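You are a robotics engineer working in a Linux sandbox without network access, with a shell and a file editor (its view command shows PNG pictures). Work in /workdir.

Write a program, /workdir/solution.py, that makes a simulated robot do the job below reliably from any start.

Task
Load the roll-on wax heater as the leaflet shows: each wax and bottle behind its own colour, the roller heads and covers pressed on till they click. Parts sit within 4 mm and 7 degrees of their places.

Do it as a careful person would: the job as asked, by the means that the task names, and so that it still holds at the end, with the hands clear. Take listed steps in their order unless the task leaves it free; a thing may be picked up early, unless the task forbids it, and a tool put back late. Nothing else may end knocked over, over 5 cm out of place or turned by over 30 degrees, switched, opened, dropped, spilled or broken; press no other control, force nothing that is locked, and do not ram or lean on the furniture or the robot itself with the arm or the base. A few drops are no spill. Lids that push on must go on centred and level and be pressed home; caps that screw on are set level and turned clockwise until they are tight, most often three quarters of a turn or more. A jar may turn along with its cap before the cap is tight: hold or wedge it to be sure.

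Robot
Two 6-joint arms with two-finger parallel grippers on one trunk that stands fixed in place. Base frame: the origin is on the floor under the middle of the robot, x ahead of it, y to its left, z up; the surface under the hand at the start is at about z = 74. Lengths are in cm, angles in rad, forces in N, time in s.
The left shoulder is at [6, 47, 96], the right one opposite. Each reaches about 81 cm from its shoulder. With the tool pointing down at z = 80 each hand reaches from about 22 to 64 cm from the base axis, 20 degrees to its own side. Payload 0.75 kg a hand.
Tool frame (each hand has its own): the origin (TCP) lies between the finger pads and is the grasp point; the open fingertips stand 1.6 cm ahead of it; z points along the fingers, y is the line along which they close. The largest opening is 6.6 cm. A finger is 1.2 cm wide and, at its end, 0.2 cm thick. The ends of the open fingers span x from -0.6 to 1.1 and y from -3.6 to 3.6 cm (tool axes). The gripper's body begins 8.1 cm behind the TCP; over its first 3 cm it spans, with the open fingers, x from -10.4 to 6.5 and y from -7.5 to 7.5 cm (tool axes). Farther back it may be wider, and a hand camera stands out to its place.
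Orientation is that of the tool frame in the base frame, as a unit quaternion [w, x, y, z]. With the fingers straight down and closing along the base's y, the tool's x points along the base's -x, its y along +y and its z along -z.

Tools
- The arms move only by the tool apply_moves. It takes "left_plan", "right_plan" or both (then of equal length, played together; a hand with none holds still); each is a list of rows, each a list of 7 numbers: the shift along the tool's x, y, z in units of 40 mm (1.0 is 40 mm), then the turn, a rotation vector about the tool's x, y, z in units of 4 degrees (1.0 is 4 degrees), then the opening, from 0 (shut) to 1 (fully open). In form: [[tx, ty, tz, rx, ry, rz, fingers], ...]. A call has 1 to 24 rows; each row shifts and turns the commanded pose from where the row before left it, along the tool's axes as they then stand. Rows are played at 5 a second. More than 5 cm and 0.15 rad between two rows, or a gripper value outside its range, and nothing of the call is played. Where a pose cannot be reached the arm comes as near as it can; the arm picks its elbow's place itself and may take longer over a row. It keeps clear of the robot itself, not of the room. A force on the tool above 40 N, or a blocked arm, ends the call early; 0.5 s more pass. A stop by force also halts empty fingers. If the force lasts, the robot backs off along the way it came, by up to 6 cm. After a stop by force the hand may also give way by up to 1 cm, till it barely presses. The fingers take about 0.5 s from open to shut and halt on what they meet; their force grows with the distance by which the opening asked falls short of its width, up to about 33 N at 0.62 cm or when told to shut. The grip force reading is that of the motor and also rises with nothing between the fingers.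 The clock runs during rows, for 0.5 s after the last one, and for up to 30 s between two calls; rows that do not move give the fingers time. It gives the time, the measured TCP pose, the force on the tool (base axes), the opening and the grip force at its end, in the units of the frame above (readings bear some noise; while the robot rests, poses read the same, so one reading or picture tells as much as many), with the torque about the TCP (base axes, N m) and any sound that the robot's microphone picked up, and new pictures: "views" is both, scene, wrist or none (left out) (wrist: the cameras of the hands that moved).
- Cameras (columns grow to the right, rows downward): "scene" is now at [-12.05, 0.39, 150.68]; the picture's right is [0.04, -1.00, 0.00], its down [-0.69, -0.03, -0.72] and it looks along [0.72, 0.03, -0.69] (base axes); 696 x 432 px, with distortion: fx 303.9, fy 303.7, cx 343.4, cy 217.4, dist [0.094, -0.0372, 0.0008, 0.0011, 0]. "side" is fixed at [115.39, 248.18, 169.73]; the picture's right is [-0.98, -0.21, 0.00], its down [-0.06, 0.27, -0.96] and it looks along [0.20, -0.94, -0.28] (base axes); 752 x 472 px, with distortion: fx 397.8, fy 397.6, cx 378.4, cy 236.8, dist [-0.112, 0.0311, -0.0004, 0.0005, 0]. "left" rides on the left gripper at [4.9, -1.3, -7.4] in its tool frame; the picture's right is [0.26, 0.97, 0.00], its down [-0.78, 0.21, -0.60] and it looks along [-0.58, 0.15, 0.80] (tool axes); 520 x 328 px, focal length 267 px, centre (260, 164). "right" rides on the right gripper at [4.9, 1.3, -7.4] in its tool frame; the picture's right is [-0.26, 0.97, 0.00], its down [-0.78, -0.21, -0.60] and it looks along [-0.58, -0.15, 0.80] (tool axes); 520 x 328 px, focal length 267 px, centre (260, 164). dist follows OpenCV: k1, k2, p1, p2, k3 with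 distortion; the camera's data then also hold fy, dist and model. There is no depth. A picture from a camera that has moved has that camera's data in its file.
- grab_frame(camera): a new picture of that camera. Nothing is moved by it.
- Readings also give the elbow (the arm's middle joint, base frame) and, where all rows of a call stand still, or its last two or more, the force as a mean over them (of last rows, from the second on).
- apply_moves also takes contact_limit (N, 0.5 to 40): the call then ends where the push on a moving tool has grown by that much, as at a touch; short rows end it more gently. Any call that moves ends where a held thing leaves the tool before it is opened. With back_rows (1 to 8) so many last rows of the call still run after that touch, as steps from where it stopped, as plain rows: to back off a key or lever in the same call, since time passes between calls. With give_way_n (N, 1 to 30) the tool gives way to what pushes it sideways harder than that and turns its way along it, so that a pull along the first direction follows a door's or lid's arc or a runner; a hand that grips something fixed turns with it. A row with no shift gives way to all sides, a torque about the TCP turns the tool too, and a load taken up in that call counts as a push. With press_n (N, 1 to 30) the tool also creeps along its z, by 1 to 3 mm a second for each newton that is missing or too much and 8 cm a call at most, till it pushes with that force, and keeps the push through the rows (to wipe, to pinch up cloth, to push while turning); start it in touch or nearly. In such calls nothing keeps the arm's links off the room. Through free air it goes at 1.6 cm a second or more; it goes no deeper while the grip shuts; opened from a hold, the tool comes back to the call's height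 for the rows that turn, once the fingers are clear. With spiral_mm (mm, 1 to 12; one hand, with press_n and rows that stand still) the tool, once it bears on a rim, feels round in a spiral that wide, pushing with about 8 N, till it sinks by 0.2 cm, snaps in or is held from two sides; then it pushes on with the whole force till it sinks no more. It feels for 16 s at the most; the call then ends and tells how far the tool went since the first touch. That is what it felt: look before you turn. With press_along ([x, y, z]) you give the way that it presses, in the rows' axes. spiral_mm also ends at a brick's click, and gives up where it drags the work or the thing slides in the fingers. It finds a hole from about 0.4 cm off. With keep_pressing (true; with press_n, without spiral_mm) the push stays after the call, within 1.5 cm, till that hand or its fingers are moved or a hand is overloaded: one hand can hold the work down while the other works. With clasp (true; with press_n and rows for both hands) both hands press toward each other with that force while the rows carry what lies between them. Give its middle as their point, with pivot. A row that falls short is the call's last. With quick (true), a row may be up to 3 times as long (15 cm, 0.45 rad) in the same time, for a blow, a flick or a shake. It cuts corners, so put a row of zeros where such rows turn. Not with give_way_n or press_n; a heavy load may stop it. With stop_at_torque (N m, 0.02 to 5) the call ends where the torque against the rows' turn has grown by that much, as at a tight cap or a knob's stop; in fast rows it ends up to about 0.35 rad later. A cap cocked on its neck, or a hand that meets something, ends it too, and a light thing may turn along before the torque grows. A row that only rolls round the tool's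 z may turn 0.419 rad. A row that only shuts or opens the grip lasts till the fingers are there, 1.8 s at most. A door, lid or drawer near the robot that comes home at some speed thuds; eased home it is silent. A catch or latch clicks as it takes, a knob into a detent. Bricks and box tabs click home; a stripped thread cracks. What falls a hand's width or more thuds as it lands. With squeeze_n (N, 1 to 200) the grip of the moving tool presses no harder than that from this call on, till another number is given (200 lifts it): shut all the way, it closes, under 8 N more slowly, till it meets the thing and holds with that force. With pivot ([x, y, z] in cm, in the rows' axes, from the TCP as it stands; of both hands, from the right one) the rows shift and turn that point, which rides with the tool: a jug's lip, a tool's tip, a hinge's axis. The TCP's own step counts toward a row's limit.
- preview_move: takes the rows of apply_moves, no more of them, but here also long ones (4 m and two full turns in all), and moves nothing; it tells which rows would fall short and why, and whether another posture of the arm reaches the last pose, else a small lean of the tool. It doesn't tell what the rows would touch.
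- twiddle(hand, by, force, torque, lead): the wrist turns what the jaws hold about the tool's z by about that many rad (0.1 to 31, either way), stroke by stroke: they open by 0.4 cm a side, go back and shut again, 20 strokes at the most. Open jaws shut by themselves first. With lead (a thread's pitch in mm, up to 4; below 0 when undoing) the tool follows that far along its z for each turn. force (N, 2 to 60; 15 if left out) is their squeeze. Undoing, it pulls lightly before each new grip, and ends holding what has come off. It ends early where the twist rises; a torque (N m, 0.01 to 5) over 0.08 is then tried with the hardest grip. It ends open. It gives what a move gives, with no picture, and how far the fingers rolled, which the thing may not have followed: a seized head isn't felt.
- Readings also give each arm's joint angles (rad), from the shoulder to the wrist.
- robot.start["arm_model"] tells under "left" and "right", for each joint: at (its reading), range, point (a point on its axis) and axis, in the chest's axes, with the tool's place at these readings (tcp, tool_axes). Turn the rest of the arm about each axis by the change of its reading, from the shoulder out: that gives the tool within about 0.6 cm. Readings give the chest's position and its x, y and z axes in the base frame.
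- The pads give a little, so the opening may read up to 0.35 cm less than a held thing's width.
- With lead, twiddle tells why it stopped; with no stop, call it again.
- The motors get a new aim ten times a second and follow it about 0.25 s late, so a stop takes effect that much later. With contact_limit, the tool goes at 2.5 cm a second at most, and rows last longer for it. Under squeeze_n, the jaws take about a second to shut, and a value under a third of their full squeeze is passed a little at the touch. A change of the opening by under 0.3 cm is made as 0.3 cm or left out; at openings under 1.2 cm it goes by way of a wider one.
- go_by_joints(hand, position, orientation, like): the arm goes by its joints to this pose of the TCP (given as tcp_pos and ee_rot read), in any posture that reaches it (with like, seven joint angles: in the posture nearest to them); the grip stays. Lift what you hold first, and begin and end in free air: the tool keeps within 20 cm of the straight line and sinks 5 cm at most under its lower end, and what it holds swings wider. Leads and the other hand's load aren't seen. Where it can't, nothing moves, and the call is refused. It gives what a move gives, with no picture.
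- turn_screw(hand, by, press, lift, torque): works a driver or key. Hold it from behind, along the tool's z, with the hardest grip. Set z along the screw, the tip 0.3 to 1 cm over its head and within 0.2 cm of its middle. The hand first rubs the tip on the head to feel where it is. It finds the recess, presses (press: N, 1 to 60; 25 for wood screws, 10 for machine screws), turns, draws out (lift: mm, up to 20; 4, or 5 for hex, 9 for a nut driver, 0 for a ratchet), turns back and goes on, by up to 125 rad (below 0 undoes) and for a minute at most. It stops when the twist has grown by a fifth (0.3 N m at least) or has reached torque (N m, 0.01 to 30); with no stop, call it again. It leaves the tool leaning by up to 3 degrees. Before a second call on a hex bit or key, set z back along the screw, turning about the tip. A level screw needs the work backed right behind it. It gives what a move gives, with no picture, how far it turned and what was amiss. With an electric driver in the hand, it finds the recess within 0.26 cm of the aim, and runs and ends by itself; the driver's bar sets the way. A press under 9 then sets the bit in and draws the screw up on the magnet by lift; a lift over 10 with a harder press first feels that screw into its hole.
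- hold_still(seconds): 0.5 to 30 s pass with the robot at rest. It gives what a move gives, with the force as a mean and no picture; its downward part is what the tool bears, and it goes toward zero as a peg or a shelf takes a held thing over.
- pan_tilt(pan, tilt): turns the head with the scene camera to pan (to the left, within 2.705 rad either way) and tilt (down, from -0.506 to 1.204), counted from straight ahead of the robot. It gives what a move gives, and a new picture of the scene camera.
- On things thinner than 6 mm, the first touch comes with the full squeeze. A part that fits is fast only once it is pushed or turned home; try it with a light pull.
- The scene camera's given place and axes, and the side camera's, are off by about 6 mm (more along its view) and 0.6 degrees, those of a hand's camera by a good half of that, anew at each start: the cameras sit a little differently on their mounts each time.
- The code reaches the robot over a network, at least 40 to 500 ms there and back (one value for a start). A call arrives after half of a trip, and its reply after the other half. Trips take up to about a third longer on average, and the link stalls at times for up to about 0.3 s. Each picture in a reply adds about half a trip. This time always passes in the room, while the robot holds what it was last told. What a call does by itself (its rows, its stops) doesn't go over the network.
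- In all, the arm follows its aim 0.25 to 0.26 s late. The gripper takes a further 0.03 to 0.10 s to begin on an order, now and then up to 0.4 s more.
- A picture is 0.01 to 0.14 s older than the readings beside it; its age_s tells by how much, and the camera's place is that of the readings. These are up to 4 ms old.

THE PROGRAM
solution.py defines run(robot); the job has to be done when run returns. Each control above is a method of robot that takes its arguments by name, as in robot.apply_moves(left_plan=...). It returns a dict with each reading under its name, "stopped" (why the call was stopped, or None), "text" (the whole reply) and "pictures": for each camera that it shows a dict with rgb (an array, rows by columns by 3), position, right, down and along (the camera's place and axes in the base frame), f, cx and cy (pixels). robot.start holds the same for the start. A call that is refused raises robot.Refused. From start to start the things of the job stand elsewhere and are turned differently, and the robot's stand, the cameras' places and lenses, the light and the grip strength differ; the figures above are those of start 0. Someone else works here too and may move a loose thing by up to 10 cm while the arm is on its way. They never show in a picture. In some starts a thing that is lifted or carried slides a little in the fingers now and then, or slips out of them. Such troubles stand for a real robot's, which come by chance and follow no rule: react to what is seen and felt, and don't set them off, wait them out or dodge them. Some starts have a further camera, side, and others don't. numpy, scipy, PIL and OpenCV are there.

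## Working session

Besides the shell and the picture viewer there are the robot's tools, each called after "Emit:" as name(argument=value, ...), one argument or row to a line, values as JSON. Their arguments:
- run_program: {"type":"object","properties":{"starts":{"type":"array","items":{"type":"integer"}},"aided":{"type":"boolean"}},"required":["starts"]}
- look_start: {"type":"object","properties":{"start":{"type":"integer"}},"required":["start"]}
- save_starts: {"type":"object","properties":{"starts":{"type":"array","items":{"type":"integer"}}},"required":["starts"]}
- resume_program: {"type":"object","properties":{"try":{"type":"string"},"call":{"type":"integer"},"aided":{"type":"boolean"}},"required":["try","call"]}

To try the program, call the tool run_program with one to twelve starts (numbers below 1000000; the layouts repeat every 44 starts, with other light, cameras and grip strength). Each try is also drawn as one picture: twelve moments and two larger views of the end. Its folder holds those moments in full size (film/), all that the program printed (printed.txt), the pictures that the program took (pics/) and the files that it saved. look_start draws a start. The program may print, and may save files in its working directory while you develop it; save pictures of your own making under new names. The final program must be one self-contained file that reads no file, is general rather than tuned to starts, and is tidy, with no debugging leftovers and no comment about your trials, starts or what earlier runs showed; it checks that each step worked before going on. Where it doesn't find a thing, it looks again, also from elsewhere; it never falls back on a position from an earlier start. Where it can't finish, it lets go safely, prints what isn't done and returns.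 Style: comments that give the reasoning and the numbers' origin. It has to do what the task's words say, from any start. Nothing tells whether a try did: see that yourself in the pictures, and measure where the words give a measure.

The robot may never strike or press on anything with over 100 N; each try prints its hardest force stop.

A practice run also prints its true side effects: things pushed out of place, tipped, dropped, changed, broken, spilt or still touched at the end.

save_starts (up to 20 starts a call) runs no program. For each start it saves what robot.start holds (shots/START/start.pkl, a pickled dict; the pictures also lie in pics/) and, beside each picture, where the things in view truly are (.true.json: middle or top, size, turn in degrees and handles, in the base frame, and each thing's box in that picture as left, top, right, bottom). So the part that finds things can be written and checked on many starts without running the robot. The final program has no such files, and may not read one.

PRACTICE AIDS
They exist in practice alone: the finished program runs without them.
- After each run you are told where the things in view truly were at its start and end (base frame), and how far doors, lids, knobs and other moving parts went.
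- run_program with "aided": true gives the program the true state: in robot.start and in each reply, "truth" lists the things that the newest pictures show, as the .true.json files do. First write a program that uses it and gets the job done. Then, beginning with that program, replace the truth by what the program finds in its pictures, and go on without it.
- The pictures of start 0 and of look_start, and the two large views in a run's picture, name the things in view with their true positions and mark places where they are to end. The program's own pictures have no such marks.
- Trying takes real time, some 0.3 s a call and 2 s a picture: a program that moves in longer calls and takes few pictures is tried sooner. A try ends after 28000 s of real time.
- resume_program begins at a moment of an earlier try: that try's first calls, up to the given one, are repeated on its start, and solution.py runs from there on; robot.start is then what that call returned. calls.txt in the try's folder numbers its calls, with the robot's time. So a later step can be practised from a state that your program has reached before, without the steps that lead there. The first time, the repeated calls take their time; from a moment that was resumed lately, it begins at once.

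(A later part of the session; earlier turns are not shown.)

```bash
cd /workdir && cat src/d_arm.py src/e_eye.py src/f_table.py src/g_survey.py
```

```text
# -------------------------------------------------------------------- arms
DOWN = np.diag([-1.0, 1.0, -1.0])
WIDEST = 6.6


class Trouble(Exception):
    """A step did not go as it should."""


class Arm:
    """One arm. Poses given to it are true ones; it allows for the errors of its readings.

    Joints, in rad: waist, upper arm from the vertical, bend of the elbow, forearm roll, wrist
    pitch, tool roll. The last three meet in one point, so the joints follow in closed form."""
    # The ranges of robot.start["arm_model"] with a margin. Below 25 degrees of bend the elbow is
    # too near its full stretch, and below 20 degrees of pitch the two rolls fall in line.
    LOWEST = np.radians([-120, -60, 25, -165, 20, -168])
    HIGHEST = np.radians([120, 78, 150, 165, 122, 168])
    # Friction holds each joint this far short of its command (rad, going down and going up),
    # and the motors give way by this stiffness (N cm per rad). Both are read off the readings.
    LAG = np.array([[-2, -14, -7, -3, -3, -4], [2, 7, 6, 3, 4, 4]]) / 1000
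    STIFFNESS = np.array([60, 240, 220, 25, 110, 10]) * 100.0
    # The longest step of a row (cm, rad): within the limits of apply_moves, and gentle to a load.
    STRIDE, SWING = 3.0, 0.12

    def __init__(self, robot, name):
        self.robot, self.name = robot, name
        self.side = 1 if name == "left" else -1
        model = robot.start["arm_model"][name]
        points = np.array(model["point"] + [model["tcp"]]) + robot.start["chest position"]
        self.shoulder = points[1]
        self.upper, self.fore, self.hand = np.linalg.norm(np.diff(points[[1, 3, 5, 7]], axis=0), axis=1)
        self.note(robot.start)
        self.command = self.aim = self.read
        self.fingers, self.clicked = 1.0, False
        self.lag, self.trim, self.trimmed = np.zeros(6), np.zeros(6), 0
        self.error = (np.zeros(3), np.eye(3))
        self.errors = [(self.joints(self.read), self.error)]

    def note(self, reply):
        w, x, y, z = reply[self.name + "_ee_rot"]
        self.read = Pose(reply[self.name + "_tcp_pos"], Rotation.from_quat([x, y, z, w]).as_matrix())
        self.width = reply[self.name + "_opening"]
        self.force = np.array(reply[self.name + "_force"], float)

    def wrist(self, pose):
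        return pose.p - self.hand * pose.R[:, 2]

    def joints(self, pose):
        way = self.wrist(pose) - self.shoulder
        span = np.linalg.norm(way)
        waist, slope = np.arctan2(way[1], way[0]), np.arccos(way[2] / span)
        upper, fore = (slope + s * np.arccos(min((a * a + span * span - b * b) / (2 * a * span), 1))
                       for s, a, b in ((-1, self.upper, self.fore), (1, self.fore, self.upper)))
        wrist = Rotation.from_euler("ZY", [waist, fore]).inv() * Rotation.from_matrix(pose.R)
        return np.r_[waist, upper, fore - upper, wrist.as_euler("ZYZ")]

    def forward(self, q):
        """The tool's pose at these joints, and how its twist follows from their changes."""
        upper, fore = Rotation.from_euler("ZY", [[q[0], q[1]], [q[0], q[1] + q[2]]]).as_matrix()
        R = fore @ Rotation.from_euler("ZYZ", q[3:]).as_matrix()
        elbow = self.shoulder + self.upper * upper[:, 2]
        wrist = elbow + self.fore * fore[:, 2]
        tool = Pose(wrist + self.hand * R[:, 2], R)
        axes = np.array([EZ, upper[:, 1], upper[:, 1], fore[:, 2], fore @ (-np.sin(q[3]), np.cos(q[3]), 0), R[:, 2]])
        levers = tool.p - np.array([self.shoulder, self.shoulder, elbow, wrist, wrist, wrist])
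        return tool, np.c_[axes, np.cross(axes, levers)].T

    def reaches(self, pose, spare=0.0):
        """Whether the arm gets to this true pose with `spare` degrees left in each joint."""
        q, spare = self.joints(self.as_read(pose)), np.radians(spare)
        return bool(np.all((q > self.LOWEST + spare) & (q < self.HIGHEST - spare)))

    def recalled(self, pose):
        """The readings' error (shift, turn in tool axes) as seen in the likest posture; newer wins."""
        q = self.joints(pose)
        ages = np.arange(len(self.errors))[::-1]
        gaps = [np.linalg.norm(q - known) for known, _ in self.errors] + 0.15 * ages / (ages + 5.0)
        return self.errors[np.argmin(gaps)][1]

    def learn(self, view):
        """Keeps the error of the readings that a fitted picture of this hand shows."""
        self.error = (view.frame.p - view.read.p, view.read.R.T @ view.frame.R)
        self.errors.append((self.joints(view.read), self.error))

    def as_true(self, pose):
        return Pose(pose.p + self.error[0], pose.R @ self.error[1])

    def as_read(self, pose, error=None):
        shift, twist = error or self.error
        return Pose(pose.p - shift, pose.R @ twist.T)

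    @property
    def pose(self):
        return self.as_true(self.read)

    def between(self, a, b, stride):
        """Poses from a to b. The wrist goes straight, which keeps it within reach; the tool turns
        as it would by even steps of the joints, which keeps those within their ranges."""
        qa, qb, wa, wb = self.joints(a), self.joints(b), self.wrist(a), self.wrist(b)
        turning = np.linalg.norm(b.twist_from(a)[:3]) > 0.5 or np.abs(qb - qa).max() > 2.5
        for count in range(1, 200):
            poses = [a]
            for s in np.arange(1, count + 1) / count:
                R = self.forward(qa + s * (qb - qa))[0].R if turning else a.moved(s * b.twist_from(a)).R
                poses.append(Pose(wa + s * (wb - wa) + self.hand * R[:, 2], R))
            steps = np.array([n.twist_from(m) for m, n in zip(poses, poses[1:])])
            if np.all(np.linalg.norm(steps.reshape(-1, 2, 3), axis=2) <= (self.SWING, stride)):
                return poses[1:]

    def play(self, commands, still=0, **options):
        """Commands these poses row by row and rests for `still` rows. Gives the last reply."""
        rows = []
        for pose in list(commands) + [commands[-1] if commands else self.command] * still:
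            step = self.command.inverse() * pose
            rows.append([*map(float, np.r_[step.p, np.degrees(rotvec(step.R))] / 4), float(self.fingers)])
            self.command = pose
        views = options.pop("views", "none")
        for first in range(0, len(rows), 24):
            reply = self.robot.apply_moves(**{self.name + "_plan": rows[first:first + 24]}, **options,
                                           views=views if first + 24 >= len(rows) else "none")
            self.note(reply)
            self.clicked |= any(word in str(reply.get("heard")) for word in ("snap", "click"))
            if reply["stopped"] or "out of reach" in reply["text"]:
                # A call that ends early leaves the command where the tool is.
                self.command = self.aim = self.read
                raise Trouble(f"the {self.name} arm stopped: {reply['stopped'] or 'out of reach'}")
        return reply

    def lead(self, start, aim, push=(0, 0, 0)):
        """The command that brings the tool from `start` to `aim` against the joints' friction,
        and there pushes with the force `push` (N, base axes).

        A joint with less than one step of its encoder to go (1.5 mrad) keeps its present lead."""
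        q = self.joints(aim)
        way = q - self.joints(start)
        self.lag = np.select([way < -0.0015, way > 0.0015], self.LAG, self.lag)
        give = self.forward(q)[1][3:].T @ push / self.STIFFNESS
        return self.forward(q + self.lag + give)[0].moved(self.trim)

    def go(self, *poses, stride=STRIDE, push=(0, 0, 0), **options):
        """Moves through these true poses, to within a few millimetres."""
        aims = [self.as_read(pose) for pose in poses]
        if not all(self.reaches(pose, -4) for pose in poses):
            raise Trouble(f"a pose is beyond the {self.name} arm's reach")
        if np.linalg.norm(aims[-1].p - self.read.p) > 12:
            self.trim, self.trimmed = np.zeros(6), 0
        commands = [self.command]
        for aim in aims:
            start = ([self.aim] + self.between(self.aim, aim, stride))[-2]
            commands += self.between(commands[-1], self.lead(start, aim, push), stride)
            self.aim = aim
        return self.play(commands[1:], still=1, **options)

    def run_up(self, pose, heading):
        """Poses by which every joint comes to `pose` from the side that it leaves behind when the
        tool goes on along `heading`. So its friction and its play act alike each time."""
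        q = self.joints(pose)
        onward = np.sign(self.joints(pose.shifted(heading)) - q)
        back = self.forward(q - onward * (0.004, 0.016, 0.012, 0.005, 0.006, 0))[0]
        return back, back, pose

    def settle(self, pose, heading, times=1, **options):
        """Comes to a pose in free air so many times, and trims away the mean of the misses.

        Each call ends about 1 mm and 0.3 degrees off by chance, so a later miss counts for less."""
        for count in range(times):
            reply = self.go(*self.run_up(pose, heading), stride=1.0, **(options if count == times - 1 else {}))
            self.trim = self.trim + self.aim.twist_from(self.read) / (self.trimmed + 1.3)
            self.trimmed = min(self.trimmed + 1, 2)
        return reply

    def pulled_in(self, pose):
        """The pose, shifted level toward the shoulder as far as the arm's length asks."""
        for _ in range(40):
            if self.joints(self.as_read(pose))[2] > self.LOWEST[2] + 0.05:
                break
            pose = pose.shifted(0.5 * unit((self.shoulder - self.wrist(pose)) * (1, 1, 0)))
        return pose

    def grip(self, width, **options):
        """Sets the opening (cm) and waits for the fingers."""
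        self.fingers = np.clip(width / WIDEST, 0, 1)
        return self.play([], still=3, **options)


# ------------------------------------------------------------------- hands
class Hand(Arm):
    """An arm with its camera and with what it holds (`hold` is that part's pose in the tool)."""
    FOREARM = block_shape((7, 7, 33))

    def __init__(self, robot, name):
        super().__init__(robot, name)
        self.mount = self.held = self.hold = self.origin = None

    def grips(self, part):
        """Whether the opening is that of this part's thickness; the pads give by up to 0.35 cm."""
        return -0.5 < self.width - part.shape.size[1] < 0.25

    def calibrate(self, picture):
        """Finds how the camera really sits on the hand, from the outline of the open fingers."""
        view = View(picture, self.read, sigmas(0.4, 0.4, 0.35, 0.5))
        view.prior, view.mount, results = view.mount, Pose(), []
        fingers = Body(finger_outline(), Pose())
        # The camera is 9 cm from the fingers: 3 mm along its view shift each of them by 3 pixels.
        for depth in np.linspace(-1.2, 1.2, 9):
            view.frame = view.prior.shifted(depth * view.prior.R[:, 2])
            lock(view, [fingers], reach=1.2, rolls=[0])
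            fit([view], [fingers], blurs=(2, 1.3, 0.8))
            results.append((fingers.support, view.frame))
        self.mount_support, self.mount = max(results, key=lambda r: r[0])

    def view(self, reply=None):
        """The hand camera's picture in a reply, or a new one."""
        picture = (reply or self.robot.grab_frame(camera=self.name))["pictures"][self.name]
        # The readings are off by degrees, but they place the TCP to 2 or 3 mm.
        view = View(picture, self.read, sigmas(3, 3, 0.25, 0.25))
        view.mount, view.watching = self.mount, False
        view.frame, view.prior = self.pose, Pose(self.read.p, self.pose.R)
        covered = sum(view.patch(view.frame.carry([c for z in (1.7, -5) for c in finger_corners(self.width, side, z)]))
                      for side in (-1, 1))
        view.free = cv2.dilate(covered, np.ones((7, 7), np.uint8)) == 0
        return view

    def aimed(self, target, azimuth, elevation, distance, below=0):
        """The pose whose camera looks at the target toward this azimuth, from this far above.

        The target then lies `below` degrees from the picture's middle, away from the fingers."""
        ray = turn(EZ, azimuth) @ turn(EY, elevation) @ EX
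        # The camera's axis is tipped 36 degrees from the tool's z. It sits to one side: a nearly
        # level ray passes midway between the fingers if it is turned by 9 degrees.
        aside = 9 * self.side * (elevation < 50)
        R = turn(EZ, azimuth - aside) @ turn(EY, elevation - below - 54) @ DOWN
        return Pose(target - distance * ray - R @ self.mount.p, R)

    def bodies(self, pose=None, width=None):
        """The gripper, the forearm and what is held, as they stand now or would at this pose."""
        pose = pose or self.pose
        q = self.joints(pose)
        fore = Rotation.from_euler("ZY", [q[0], q[1] + q[2]]).as_matrix()
        bodies = [Body(gripper_shape(round(width or self.width, 1)), pose),
                  Body(self.FOREARM, Pose(self.wrist(pose) - self.fore * fore[:, 2], fore))]
        return bodies + ([Body(self.held.shape, pose * self.hold)] if self.held else [])


# ------------------------------------------------------------------ the table
class Kind:
    """A kind of part. Heights count from its foot.

    tips: how far down the fingertips come. They take it across its thickness, and stay above
    what receives it.
    rest: how high it sits on what receives it. entry: how far above that it first meets it."""

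    def __init__(self, name, shape, tips, rest, entry, squeeze=200, clicks=False):
        self.name, self.shape, self.tips, self.rest, self.entry = name, shape, tips, rest, entry
        self.squeeze, self.clicks, self.thickness = squeeze, clicks, shape.size[1]
        # The fingers thicken outward, so among neighbours they open by no more than 9 mm a side.
        self.opening = self.thickness + 1.8
        self.yaws = range(0, 360, 30 if shape.round else 180)

    def grip(self, yaw, tilt, tip=0):
        """The tool in the part's frame: tilted about the line of closing, tipped across it."""
        R = turn(EZ, yaw) @ turn(EX, tip) @ turn(EY, tilt) @ DOWN
        lowest = min((turn(EY, tilt) @ DOWN @ corner)[2] for corner in finger_corners(0, 1, 1.7))
        return Pose((0, 0, self.tips - lowest), R)


class Seat:
    """A place in or on a receiver: the dock, or the part in another seat."""

    def __init__(self, name, kind, below=None, at=(0, 0)):
        self.name, self.kind, self.below = name, kind, below
        self.offset, self.part, self.done = Pose((*at, kind.rest)), None, False
        self.foot = self.offset.p + (below.foot if below else 0)


def leaflet():
    """All seats in the leaflet's order. Within a step, the parts nearer in their tray come first."""
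    piece = Kind("hand piece", piece_shape(), 5.0, PLATE, RIM - PLATE)
    head = Kind("roller head", head_shape(), 0.3, 9.8, 0.8, clicks=True)
    cover = Kind("cover", cover_shape(), 3.0, 7.8, 0.7, clicks=True)
    pieces = {wax: Seat(f"{wax} hand piece", piece, at=SOCKETS[wax]) for wax in WAXES}
    cartridges = {wax: Seat(f"{wax} cartridge", Kind("cartridge", cartridge_shape(wax), 8.4, FLOOR, 8.5 - FLOOR),
                            pieces[wax]) for wax in ("aloe", "honey", "rose")}
    heads = [Seat(f"{wax} roller head", head, cartridges[wax]) for wax in WAXES[::-1]]
    covers = [Seat(f"{wax} cover", cover, pieces[wax]) for wax in WAXES[::-1]]
    bottles = [Seat(f"{colour} bottle", Kind("bottle", bottle_shape(colour), 4.2, PLATE, RIM - PLATE), at=at)
               for colour, at in RINGS.items()]
    return [*pieces.values(), *cartridges.values(), *heads, *covers, *bottles]


class Table:
    """What stands where, and the ways of the hands through it."""
    # The robot's own plinth, as measured in the pictures, and the height of the trays' rims.
    PLINTH = Body(block_shape((8, 130, 9.3)), Pose((13, 0, TABLE)))
    RIMS = TABLE + 1.2

    def __init__(self, robot):
        self.robot = robot
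        self.hands = [Hand(robot, name) for name in ("left", "right")]
        for hand in self.hands:
            hand.calibrate(robot.start["pictures"][hand.name])
        self.seats, self.loose, self.dock = leaflet(), [], None

    def other(self, hand):
        return self.hands[hand is self.hands[0]]

    @property
    def loaded(self):
        """The dock and the parts on it."""
        return ([self.dock] if self.dock else []) + [seat.part for seat in self.seats if seat.part]

    def things(self, *without):
        return [body for body in self.loaded + self.loose if body not in without]

    def place_of(self, seat):
        return (seat.below.part if seat.below else self.dock).pose * seat.offset

    def room(self, hand, pose, others=None):
        """How far a hand at this pose is from all things and from the other hand, or from `others`."""
        own = hand.bodies(pose)
        others = self.other(hand).bodies() if others is None else others
        lowest = min(body.pose.carry(body.shape.hull)[:, 2].min() for body in own)
        return gap(own, [*self.things(), self.PLINTH, *others], min(lowest - self.RIMS, 5))

    def raised(self, hand, pose, room, way=EZ, others=()):
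        """The pose, moved along `way` till the hand has this much room."""
        for height in np.arange(0, 22, 0.5):
            higher = hand.pulled_in(pose.shifted(height * way))
            if self.room(hand, higher, others) >= room:
                break
        return higher

    def travel(self, hand, goal, **options):
        """Brings a hand to a pose in free air, by the least detour that keeps 2.5 cm from everything.

        A detour goes up, or to the hand's own side, which is away from the other hand."""
        hand.error = hand.recalled(goal)
        start, goal = hand.as_true(hand.aim), hand.pulled_in(goal)
        least = min(2.5, self.room(hand, start) - 0.2, self.room(hand, goal) - 0.2)
        routes = []
        for rise, aside in [(None, 0), *sorted(itertools.product((0, 3, 6, 10, 15), (0, 4, 9)), key=sum)]:
            route = [goal]
            if rise is not None:
                top = max(start.p[2], goal.p[2]) + rise
                route[:0] = [hand.pulled_in(pose.shifted((0, aside * hand.side, top - pose.p[2]))) for pose in (start, goal)]
            if not all(hand.reaches(pose, -3) for pose in route):
                continue
            spare = 0
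            for pose in (pose for a, b in zip([start] + route, route) for pose in hand.between(a, b, 2.5)):
                # Only the first and last 4 cm may be as tight as the ends are.
                at_end = min(np.linalg.norm(pose.p - end.p) for end in (start, goal)) < 4
                spare = min(spare, self.room(hand, pose) - (least if at_end else 2.5))
                if spare < -1.2:
                    break
            routes.append((spare, route))
            if spare == 0:
                break
        spare, route = max(routes, key=lambda r: r[0], default=(-np.inf, None))
        if spare < -1.2:
            raise Trouble(f"the {hand.name} hand has no free way")
        return hand.go(*route, **options)

    def park(self, hand):
        """Beside its own shoulder a hand is out of the other's way and of the head camera's view."""
        place = Pose((24, 52 * hand.side, 100), DOWN)
        if np.linalg.norm(hand.pose.p - place.p) > 3:
            self.travel(hand, place)


class Surveyor(Table):
    """Finds the dock and the loose parts."""
    STANDING = sigmas(0.2, 10, 2, 0.1)

    def find_dock(self):
        """The head camera shows the whole table, and the dock is large enough for it."""
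        for hand in self.hands:
            self.park(hand)
        shape = dock_shape([(seat.kind.shape, seat.foot) for seat in self.seats if seat.part])
        for pan, tilt in ((0, 0.9), (0.2, 1.05), (-0.2, 0.75)):
            picture = self.robot.pan_tilt(pan=pan, tilt=tilt)["pictures"]["scene"]
            view = View(picture, Pose(picture["position"]), sigmas(0.6, 0.6, 0.6, 0.6))
            tries = [seek(view, shape, [standing(x, y, TABLE, yaw) for yaw in range(0, 360, 6)], 15)
                     for x in (32, 52) for y in (-8, 12)]
            dock = max(tries, key=lambda body: body.edges + 0.3 * body.colours)
            if dock.support > 0.5 and dock.edges > 0.2:
                return self.move_load(standing(*dock.pose.p[:2], TABLE, dock.pose.yaw))
        raise Trouble("the dock is not to be seen")

    def move_load(self, pose):
        """Takes note that the dock, with all that is on it, now stands at this pose."""
        self.dock = self.dock or Body(dock_shape(), pose)
        change = pose * self.dock.pose.inverse()
        for body in self.loaded:
            body.pose = body.prior = change * body.pose

    def missing(self):
        """For each shape, how many loose parts the open seats still ask for."""
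        wanted = Counter(seat.kind.shape for seat in self.seats if not seat.part)
        return wanted - Counter(body.shape for body in self.loose)

    def survey(self, hands):
        """Finds the loose parts anew on the sides of these hands.

        From the head, parts in a row hide each other, so the hands look down on them: at places
        13 cm apart, which is the width of the view between the fingers. If that leaves parts
        missing, they look again from between these places, and at the table's near half."""
        others = [body for body in self.loose if all(body.finder is not hand for hand in hands)]
        earlier, found = self.loose, []
        for x, first, azimuth in ((55, 5, 0), (58, 11, 12), (40, 2, -12), (30, 22, 0)):
            for hand in hands:
                # What was seen before stays an obstacle till the new pictures are in.
                self.loose = earlier + found
                for y in range(first, 56, 13):
                    target = np.array([x, y * hand.side + 2, TRAY + 4])
                    pose = hand.pulled_in(hand.aimed(target, azimuth * hand.side, 66, 32))
                    found += self.look_down(hand, self.raised(hand, pose, 3), others)
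                self.park(hand)
            self.loose = list(others)
            for body in sorted(found, key=lambda b: -b.score):
                if self.missing()[body.shape] and not any(clash(body, other) for other in self.things()):
                    self.loose.append(body)
            if not self.missing() and min(body.score for body in self.loose) > 0.58:
                return
            hands, found, others = self.hands, found + others, []

    def look_down(self, hand, pose, known):
        """The loose parts in a picture from this pose, placed by what it shows of the hand's errors."""
        view = hand.view(self.travel(hand, pose, views="wrist"))
        anchors = []
        if Trace(view, self.dock, self.loaded).weight.sum() > 100:
            if lock(view, self.loaded, reach=4) > 0.55:
                anchors = [Body(self.dock.shape, self.dock.pose, sigmas(0.1, 0.7, 0.8, 0.05))]
            else:
                view.frame = view.prior
        shapes = {seat.kind.shape: None for seat in self.seats if not seat.part}
        middle = view.ground(view.centre, TRAY)[0]
        for _ in range(2):
            before = view.frame
            found = detect(view, shapes, middle, 30, self.loaded + known)
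            for body in found:
                body.spread, body.finder = self.STANDING, hand
            # That the parts stand upright on one level shows how the hand truly leans.
            fit([view], found + anchors, self.loaded[1:], (3, 2, 1.3, 1))
            if np.linalg.norm(view.frame.twist_from(before)[:3]) < np.radians(1.5):
                break
        if anchors or len(found) >= 3:
            hand.learn(view)
        return found

    def confirm(self, hand, reply, part):
        """Whether a loose part is still there; brings it and its neighbours up to date."""
        view = hand.view(reply)
        group = [body for body in self.loose if body is part or np.linalg.norm(body.pose.p - part.pose.p) < 16
                 and Trace(view, body, self.things()).weight.sum() > 12]
        screens = self.things(*group)
        seen = refind(view, group, screens, self.STANDING)
        if not seen[group.index(part)].real:
            return False
        for old, new in zip(group, seen):
            if new.real:
                old.pose = old.prior = new.pose
        hand.learn(view)
        return True
```

```bash
cd /workdir && cat src/h_dock.py src/i_load.py src/j_job.py
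```

```text
class Docker(Surveyor):
    """Brings the dock to where both arms reach all of it from above, its labels toward the robot."""
    HOME = standing(28, 0, TABLE, -90)

    def dock_way(self, straight):
        """Poses 2 cm or 8 degrees apart: `straight` cm toward the robot, on to the middle between
        the trays' near ends, where there is room to turn, round, and home."""
        here = self.dock.pose
        x, y = here.p[:2]
        stops = [(x, y, here.yaw)]
        yaw = here.yaw + wrap(self.HOME.yaw - here.yaw)
        if x > 32:
            middle = np.mean([side * min((side * body.pose.p[1] for body in self.loose
                                          if side * (body.pose.p[1] - y) > 0), default=30) for side in (1, -1)])
            stops += [(max(x - straight, min(41, x)), y, here.yaw), (min(41, x), middle, here.yaw),
                      (min(41, x), middle, yaw), (28, middle, yaw)]
        stops = np.array(stops + [(*self.HOME.p[:2], yaw)])
        way = [here]
        for a, b in zip(stops, stops[1:]):
            count = int(np.linalg.norm((b - a) / (2, 2, 8)) + 0.9)
            way += [standing(*stop[:2], TABLE, stop[2]) for stop in np.linspace(a, b, count + 1)[1:]]
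        return way

    def dock_plan(self, hands):
        """The hand and the grip on a socket that leave the least of the way: (hand, grip, poses).

        Turning the dock by an outer socket would pry the fingers open, so those only tow it."""
        options = []
        for straight, hand, wax, yaw, tilt, tip in itertools.product(
                (0, 9), hands, WAXES, (0, 180), (0, -12, 12, -24, 24, -35, 35), (0, -8, 8)):
            grip = Pose((*SOCKETS[wax], RIM + 0.2 + 0.006 * abs(tilt)),
                        turn(EZ, yaw) @ turn(EX, tip) @ turn(EY, tilt) @ DOWN)
            # Tilted far toward its long side, the gripper would come down on the dock.
            if grip.R[2, 0] > 0.45 or not hand.reaches(self.dock.pose * grip, 5):
                continue
            way, poses = self.dock_way(straight), []
            for pose in way:
                tool = pose * grip
                if not hand.reaches(tool, 5) or gap(hand.bodies(tool), [*self.loose, self.PLINTH], 1.5) < 1.5 \
                        or poses and np.abs(hand.joints(tool) - hand.joints(poses[-1] * grip)).max() > 0.6 \
                        or wax != "rose" and (len(poses) > 6 or abs(wrap(pose.yaw - way[0].yaw)) > 1):
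                    break
                poses.append(pose)
            if len(poses) > min(2, len(way) - 1):
                cost = len(way) - len(poses) + 0.05 * abs(tilt) + 0.4 * abs(tip) + 0.3 * straight + 2 * (wax != "rose")
                options.append((cost, hand, grip, poses))
        if not options:
            raise Trouble("the dock is out of reach")
        return min(options, key=lambda o: o[0])[1:]

    def sight_dock(self, hand, reply):
        """Whether this hand's picture shows the dock where it is thought to be; refines both."""
        view = hand.view(reply)
        if lock(view, self.loaded, self.loose, reach=3.5) < 0.5:
            return False
        seen = Body(self.dock.shape, self.dock.pose, sigmas(0.05, 1.0, 1.2, 0.03))
        fit([view], [seen], self.things(self.dock), (1.6, 1, 0.8))
        self.move_load(seen.pose)
        hand.learn(view)
        return True

    def locate_dock(self):
        """The head camera places the dock to a centimetre; a hand above it does so to 3 mm."""
        for hand in (hand for hand in self.hands if not hand.held):
            self.park(self.other(hand))
            hand.fingers = 1
            above = self.dock.pose * Pose((-11 * hand.side, 0, RIM + 4), turn(EZ, 90 - 90 * hand.side) @ DOWN)
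            if self.sight_dock(hand, self.travel(hand, self.raised(hand, above, 3), views="wrist")):
                return
        raise Trouble("the hands do not see the dock")

    def slide_dock(self):
        """The dock is heavier than a hand's payload, so it is slid, with a part of its weight lifted."""
        for _ in range(8):
            miss = self.HOME.twist_from(self.dock.pose)
            if np.linalg.norm(miss[3:5]) < 2 and abs(miss[2]) < np.radians(6):
                return self.locate_dock()
            hand, grip, _ = self.dock_plan(self.hands)
            self.park(self.other(hand))
            above = self.raised(hand, (self.dock.pose * grip).shifted(10 * EZ), 3)
            try:
                if self.sight_dock(hand, self.travel(hand, above, views="wrist")):
                    self.drag_dock(hand)
            except Trouble as trouble:
                print(trouble)
            self.find_dock()
        raise Trouble("the dock could not be brought within reach")

    def drag_dock(self, hand):
        _, grip, way = self.dock_plan([hand])
        way = [way[0].inverse() * pose for pose in way]
        above = self.raised(hand, (self.dock.pose * grip).shifted(4.5 * EZ), 2.0)
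        if not self.sight_dock(hand, self.travel(hand, above, views="wrist")):
            return
        # The socket is 4.92 cm across: the open fingers clear it by 8 mm a side.
        way = [self.dock.pose * pose for pose in way]
        hand.settle(hand.pulled_in((way[0] * grip).shifted(2.5 * EZ)), -EZ)
        try:
            hand.go(way[0] * grip, stride=1.0)
            hand.grip(0, squeeze_n=200)
            if abs(hand.width - 4.9) > 0.45:
                raise Trouble("the fingers missed the dock's socket")
            # The closing fingers have squared the hand. A command 1.8 cm higher lifts some 10 N.
            grip = Pose(grip.p, (way[0].inverse() * hand.pose).R)
            way = way[:1] + list(itertools.takewhile(lambda pose: hand.reaches(pose * grip, -2), way[1:]))
            lift = 1.0 if grip.p[0] else 1.8
            hand.go(*[(pose * grip).shifted(lift * EZ) for pose in way], stride=1.5)
            hand.go(way[-1] * grip, stride=0.6)
        finally:
            hand.grip(WIDEST)
            left = hand.pose * grip.inverse()
            self.move_load(standing(*left.p[:2], TABLE, left.yaw))
            hand.go(hand.pulled_in(hand.pose.shifted(7 * EZ)))


class Loader(Docker):
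    """Takes the parts from the trays and puts them in their seats."""
    TILTS = (0, -10, 10, -18, 18, -25, 25, -32, 32)

    def setting(self, hand, seat, hold, spare=12):
        """How to turn a part that is held like this on its seat: (cost, its pose there), or None.

        The readings' error in that posture may not be known yet, hence the `spare` degrees."""
        place, options = self.place_of(seat), []
        for yaw in seat.kind.yaws:
            pose = place * standing(0, 0, 0, yaw)
            tool = pose * hold.inverse()
            if all(hand.reaches(tool.shifted(height * EZ), spare) for height in (0, seat.kind.entry + 3)):
                beside = [body for body in self.loaded if not (seat.below and body is seat.below.part)]
                room = gap(hand.bodies(tool, seat.kind.opening)[:2], [*beside, self.PLINTH], 2.0)
                if room > 0.5:
                    # The gripper's long side is best turned away from the other hand, which watches.
                    options.append((8 * (2 - room) + 2 * abs(hand.joints(tool)[5]) + 2 * hand.side * tool.R[1, 0], pose))
        return min(options, key=lambda o: o[0], default=None)

    def plan(self, seat, part, hands, yaws=None):
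        """The plainest grip that a hand can take on the part and bring to the seat.

        A tilt about the line of closing brings the wrist nearer at no cost. A tip across that
        line tips the part as the fingers shut, so it is kept for what is out of reach otherwise."""
        kind, options, best = seat.kind, [], (np.inf, None)
        tips = [0] if kind.shape.round else [0, -6, 6, -12, 12, -17, 17, -22, 22, -27, 27]
        for hand, yaw, tilt, tip in itertools.product(hands, yaws or kind.yaws, self.TILTS, tips):
            tool = part.pose * kind.grip(yaw, tilt, tip)
            if hand.reaches(tool, 5):
                options.append((abs(tilt) + 1.5 * abs(tip) + 2 * abs(hand.joints(tool)[5]), hand, yaw, tilt, tip, tool))
        for cost, hand, yaw, tilt, tip, tool in sorted(options, key=lambda o: o[0]):
            if cost > best[0]:
                break
            room = min(gap(hand.bodies(tool.shifted(-back * tool.R[:, 2]), kind.opening), self.things(part), 1.0)
                       for back in (0, 3))
            setting = room > 0.3 and self.setting(hand, seat, kind.grip(yaw, tilt).inverse())
            if setting and cost + setting[0] + 30 * (1 - room) < best[0]:
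                best = (cost + setting[0] + 30 * (1 - room), (hand, yaw, tilt, tip))
        return best[1]

    def take(self, seat):
        """Picks up a part for this seat. Gives the hand that holds it, or None if it has to look anew."""
        kind = seat.kind
        parts = sorted((body for body in self.loose if body.shape is kind.shape), key=lambda b: b.pose.p[0])
        part, plan = next(((p, plan) for p in parts for plan in [self.plan(seat, p, self.hands)] if plan), (None, None))
        if plan is None:
            raise Trouble(f"no {kind.name} is within reach")
        hand, yaw, tilt, tip = plan
        tool = part.pose * kind.grip(yaw, tilt, tip)
        # The first look is from above all loose things, in case one of them has been moved.
        above = hand.pulled_in(tool.shifted(-(TRAY + 14.5 - tool.p[2]) / abs(tool.R[2, 2]) * tool.R[:, 2]))
        hand.fingers = 1
        if not self.confirm(hand, self.travel(hand, self.raised(hand, above, 2.5), views="wrist"), part):
            raise Trouble(f"the {kind.name} is no longer where it was")
        for attempt in range(5):
            plan = self.plan(seat, part, [hand], [yaw])
            if plan is None:
                raise Trouble(f"the {kind.name} is out of reach")
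            _, yaw, tilt, tip = plan
            tool = part.pose * kind.grip(yaw, tilt, tip)
            # The second is from where the fingertips are 1 cm above its top.
            back = (kind.shape.size[2] - kind.tips + 1) / abs(tool.R[2, 2]) * -tool.R[:, 2]
            if not self.confirm(hand, hand.settle(tool.shifted(back), tool.R[:, 2], views="wrist"), part):
                raise Trouble(f"the {kind.name} is no longer where it was")
            tool = part.pose * kind.grip(yaw, tilt, tip)
            miss = tool.shifted(back).twist_from(hand.pose)
            if np.linalg.norm(miss[3:]) < 0.7 and np.linalg.norm(miss[:3]) < np.radians(3 + attempt) \
                    and hand.reaches(tool, -2):
                break
        else:
            raise Trouble(f"the hand did not come to rest over the {kind.name}")
        hand.fingers = kind.opening / WIDEST
        hand.go(tool.shifted(0.7 * back), tool, stride=1.0, contact_limit=14)
        hand.hold = kind.grip(yaw, tilt).inverse()
        if tip:
            # Shutting lightly, the hand follows the part's top as it tips about its foot.
            lift = kind.thickness / 2 * abs(np.sin(np.radians(tip))) + 0.1
            hand.fingers = 0
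            hand.go(Pose(part.pose.p + lift * EZ - tool.R @ hand.hold.p, tool.R), stride=0.5, squeeze_n=4)
        hand.grip(0, squeeze_n=kind.squeeze)
        if not hand.grips(part):
            raise Trouble(f"the fingers missed the {kind.name} (opening {hand.width:.1f} cm)")
        self.loose.remove(part)
        hand.held, hand.origin = part, part.pose
        hand.go(self.raised(hand, hand.pose, 2.5), stride=1.5)
        self.check_grip(hand)
        return hand

    def check_grip(self, hand):
        if not hand.grips(hand.held):
            raise Trouble(f"the part has left the fingers (opening {hand.width:.1f} cm)")

    def posts(self, watcher, target, obstacles):
        """Poses for the watching hand on either side of the row, 90 degrees apart as seen from the target."""
        posts, labels = [], self.dock.pose.carry([(0, -4.6, PLATE)])
        for side in (1, -1):
            options = []
            for off, elevation, distance, below in itertools.product(
                    (45, 35, 55, 25), (14, 20, 28, 36, 46), (24, 28, 32), (16, 8, 22)):
                # The dock sets the picture right, so it is to lie in the half that the fingers leave free.
                over = np.degrees((target[2] - TABLE - RIM - 1) / distance) * np.cos(np.radians(elevation))
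                pose = watcher.aimed(target, -watcher.side * (90 + side * off), elevation, distance, below - over)
                if watcher.reaches(pose, 6) and in_sight(pose.carry(watcher.mount.p), labels, None, [self.PLINTH]).all():
                    options.append((abs(off - 45) + abs(elevation - 26) + 3 * distance + 1.5 * abs(below - 16), pose))
            for _, pose in sorted(options, key=lambda o: o[0]):
                if self.room(watcher, pose, obstacles) > 2.8:
                    posts.append(pose)
                    break
        if not posts:
            raise Trouble("there is no place to watch from")
        return sorted(posts, key=lambda pose: np.linalg.norm(pose.p - watcher.pose.p))

    def watch(self, watcher, hand, reply=None):
        """The watching hand's picture, set right by the dock and its load."""
        view = watcher.view(reply)
        if lock(view, self.loaded, [*hand.bodies(), *self.loose, self.PLINTH], reach=3.0) < 0.38:
            raise Trouble("the dock is not where it was")
        watcher.learn(view)
        view.watching = True
        return view

    def measure(self, views, part, screens):
        """Fits a part at the dock, and what is already on it, to pictures that show it."""
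        screens = [*screens, *self.loose, self.PLINTH]
        others = [body for body in self.loaded if body is not part]
        guesses = [part.pose]
        for view in views:
            trial = copy.copy(view)
            trial.prior = view.frame
            lock(trial, [Body(part.shape, guesses[-1])], [*others, *screens], reach=1.5, rolls=(0, -3, 3))
            guesses.append(view.frame * trial.frame.inverse() * guesses[-1])
        if part.shape.clear:
            # Its edges are faint beside those that show through it.
            guesses += [part.pose.shifted(0.35 * s * e) for s in (-1, 1) for e in (EX, EY, EZ)]
        results = []
        for part.pose in guesses:
            trials = [copy.copy(view) for view in views]
            for trial in trials:
                if trial.watching:
                    trial.prior, trial.spread = trial.frame, sigmas(0.05, 0.05, 0.02, 0.02)
            fit(trials, [part], [*others, *screens], (3.5, 2.5, 1.6, 1.0))
            surprise = part.pose.twist_from(part.prior) / part.spread
            results.append((merit(part) - 0.15 * surprise @ surprise, part.pose, [t.frame for t in trials]))
        _, part.pose, frames = max(results, key=lambda r: r[0])
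        for view, frame in zip(views, frames):
            view.frame = frame
        fit(views, [part, *others], screens, (2, 1.3, 1.0, 0.8))
        return part.support

    def sight(self, hand, views):
        """Measures the held part, and so how it truly sits under the hand. Gives the surprise.

        One picture tells little along its line of sight; there the last measurement holds."""
        part = hand.held
        self.check_grip(hand)
        part.pose = part.prior = hand.pose * hand.hold
        part.spread = sigmas(3, 3, 0.6, 0.5) if len(views) > 1 else sigmas(0.7, 0.7, 0.08, 0.08)
        own = []
        if part.shape.clear:
            # The hand's own camera sees the dock through it, and its edges from near by.
            own = [hand.view()]
            if Trace(own[0], self.dock, self.loaded).weight.sum() > 40:
                lock(own[0], self.loaded, [*self.loose, self.PLINTH], reach=1.5)
                part.pose = own[0].frame * hand.hold
        if self.measure(views + own, part, hand.bodies()[:2]) < 0.4:
            raise Trouble("the held part is not to be seen")
        for view in own:
            hand.learn(view)
        hand.hold = hand.pose.inverse() * part.pose
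        return part.pose.twist_from(part.prior)

    def both_sides(self, watcher, hand, posts, target):
        """A picture from each post, beginning with the one that the watcher stands at."""
        views = [self.watch(watcher, hand)]
        if len(posts) > 1:
            posts.reverse()
            # The straight way would cut in toward the working hand, so the watcher swings round.
            middle = watcher.aimed(target, -90 * watcher.side, 42, 29, 16)
            self.travel(watcher, self.raised(watcher, middle, 3, unit(middle.p - target), hand.bodies()))
            views.append(self.watch(watcher, hand, self.travel(watcher, posts[0], views="wrist")))
        return views

    def press(self, hand, tool, clicks, limit):
        """Pushes down toward a pose of the tool till the part is home, or the force reads `limit`.

        Some 6 N of that reading are the joints' own friction, and the arm gives 1 cm to 10 N."""
        height, push = hand.pose.p[2] - tool.p[2], 0
        for _ in range(25):
            aim, left = 0, limit + 3 - hand.force[2]
            if height > 0.9:
                aim, push = max(height - np.clip(left / 10, 0.4, 1.5), 0), max(hand.force[2] - 6, 0)
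            else:
                push += min(left, 5)
            hand.go(tool.shifted(aim * EZ), push=-push * EZ, stride=0.5)
            before, height = height, hand.pose.p[2] - tool.p[2]
            home = hand.clicked if clicks else height < 0.3 and before - height < 0.1
            # Going deeper than the seat allows, the fingers are sliding on the part or past it.
            if home or height < -0.5 or hand.force[2] > limit and before - height < 0.2:
                break
        hand.go(tool.shifted(height * EZ), push=-2 * EZ)
        return home

    def put(self, hand, seat):
        """Brings the held part into its seat, led by what the other hand's camera shows."""
        kind, watcher, part = seat.kind, self.other(hand), hand.held
        setting = self.setting(hand, seat, hand.hold, spare=2)
        if setting is None:
            raise Trouble(f"the {kind.name} cannot be brought to its seat in this grip")
        way_round = self.place_of(seat).inverse() * setting[1]

        def goal(height=0):
            return (self.place_of(seat) * way_round).shifted(height * EZ)

        def tool(height=0):
            return goal(height) * hand.hold.inverse()

        def both_sides():
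            return self.both_sides(watcher, hand, posts, target)

        def look(thorough):
            return both_sides() if thorough or kind.shape.clear else [self.watch(watcher, hand)]

        first = self.raised(hand, tool(kind.entry + 1), 2.0)
        target = goal(kind.entry + 1).p
        posts = self.posts(watcher, target, hand.bodies(tool(), WIDEST) + hand.bodies(first))
        watcher.fingers = 1
        self.travel(watcher, posts[0])
        self.travel(hand, first)
        self.sight(hand, look(True))
        hand.go(hand.pulled_in(tool(part.pose.p[2] - goal().p[2])), stride=1.5)
        hand.go(tool(kind.entry + 1.2), stride=1.5, contact_limit=12)
        hover, doubtful, hand.clicked = kind.entry + 0.5, False, False
        for attempt in range(8):
            hand.settle(tool(hover), -EZ, 1 if hand.trimmed else 2)
            surprise = self.sight(hand, look(doubtful))
            doubtful = np.linalg.norm(surprise[3:]) > 0.25 or np.linalg.norm(surprise[:3]) > np.radians(1.5)
            if doubtful:
                continue
            # A part that meets a rim instead of the opening stays behind by the 7 mm of this try.
            hand.go(*hand.run_up(tool(hover), -EZ), tool(kind.entry - 0.7), stride=0.5)
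            seated = tool()
            if kind.clicks:
                if self.press(hand, seated, True, 28):
                    break
                # If it stands in line, the grip was too weak; the fingertips will press it home.
                self.sight(hand, look(True))
                miss = part.pose.twist_from(goal())
                if np.linalg.norm(miss[3:5]) < 0.2 and miss[5] < kind.entry and part.pose.lean < 4:
                    break
            elif hand.pose.p[2] - seated.p[2] < kind.entry - 0.3:
                self.press(hand, seated, False, 28)
                break
            hand.go(tool(hover), stride=0.5)
            doubtful = True
        else:
            raise Trouble(f"the {kind.name} does not go in")
        part.pose = hand.pose * hand.hold
        hand.grip(kind.opening)
        hand.held, seat.part = None, part
        for attempt in range(3):
            hand.go(self.raised(hand, hand.pose, 2.5), stride=1.5)
            part.prior, part.spread = part.pose, sigmas(1.5, 2, 0.3, 0.4)
            seen = self.measure(both_sides(), part, hand.bodies()) > 0.4
            miss = part.pose.twist_from(goal())
            # Three quarters of the task's 4 mm and 7 degrees leave room for the error of measuring.
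            if not seen or np.linalg.norm(miss[3:5]) > 0.3 or np.linalg.norm(miss[:3]) > np.radians(5.2):
                break
            if miss[5] < 0.25 and (hand.clicked or not kind.clicks):
                part.pose = part.prior = standing(*part.pose.p[:2], goal().p[2], part.pose.yaw)
                part.spread = sigmas(0.2, 0.7, 0.04, 0.03)
                seat.done = True
                return
            if attempt < 2:
                self.poke(hand, kind, seated, miss[5])
                part.pose = part.pose.shifted(-miss[5] * EZ)
        raise Trouble(f"the {seat.name} does not sit as it should")

    def poke(self, hand, kind, seated, height):
        """Presses on the top of a part that is `height` short of the place where `seated` held it.

        Fingertips 6 mm apart stand firmly on a flat top, and astride the crest of a roller."""
        corner = min((seated.R @ c for c in finger_corners(0, 1, 1.7)), key=lambda c: c[2])
        tool = seated.shifted((-corner[0], -corner[1], kind.shape.size[2] - kind.tips))
        hand.grip(0.6, squeeze_n=200)
        hand.settle(tool.shifted((height + 0.8) * EZ), -EZ)
        self.press(hand, tool, kind.clicks, 33)
        hand.go(tool.shifted((height + 1.5) * EZ))
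        hand.fingers = 1


class Job(Loader):
    """Works through the leaflet, and begins a step afresh when it goes wrong."""

    def withdraw(self, hand):
        """Gets a hand clear, straight up. One that holds nothing opens first."""
        if hand.held and not hand.grips(hand.held):
            hand.held = None
        if not hand.held and hand.fingers < 1:
            hand.grip(WIDEST)
        if self.room(hand, hand.pose, ()) < 2.5:
            hand.go(self.raised(hand, hand.pose, 3), stride=1.5)

    def set_down(self, hand):
        """Stands the held part back where it was taken from."""
        part = hand.held
        tool = hand.origin * hand.hold.inverse()
        self.travel(hand, self.raised(hand, tool, 2.5))
        try:
            hand.go(hand.pulled_in(tool.shifted(1.2 * EZ)), hand.pulled_in(tool.shifted(-0.8 * EZ)), stride=1.0, contact_limit=7)
        except Trouble:
            pass
        hand.grip(WIDEST)
        hand.held, part.pose, part.spread = None, hand.origin, self.STANDING
        self.loose.append(part)
        self.withdraw(hand)

    def regroup(self, seat, attempt):
        """Finds out anew where everything is."""
        for hand in self.hands:
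            self.withdraw(hand)
        if seat.part and not seat.done:
            seat.part = None
        self.find_dock()
        self.locate_dock()
        for hand in self.hands:
            if hand.held and attempt % 2:
                self.set_down(hand)
        if not any(hand.held for hand in self.hands):
            self.survey(self.hands)

    def fill(self, seat):
        for attempt in range(4):
            try:
                if attempt:
                    self.regroup(seat, attempt - 1)
                self.put(next((hand for hand in self.hands if hand.held), None) or self.take(seat), seat)
                return
            except Trouble as trouble:
                print(f"{seat.name}: {trouble}")
        for hand in self.hands:
            self.withdraw(hand)
            if hand.held:
                self.set_down(hand)
```

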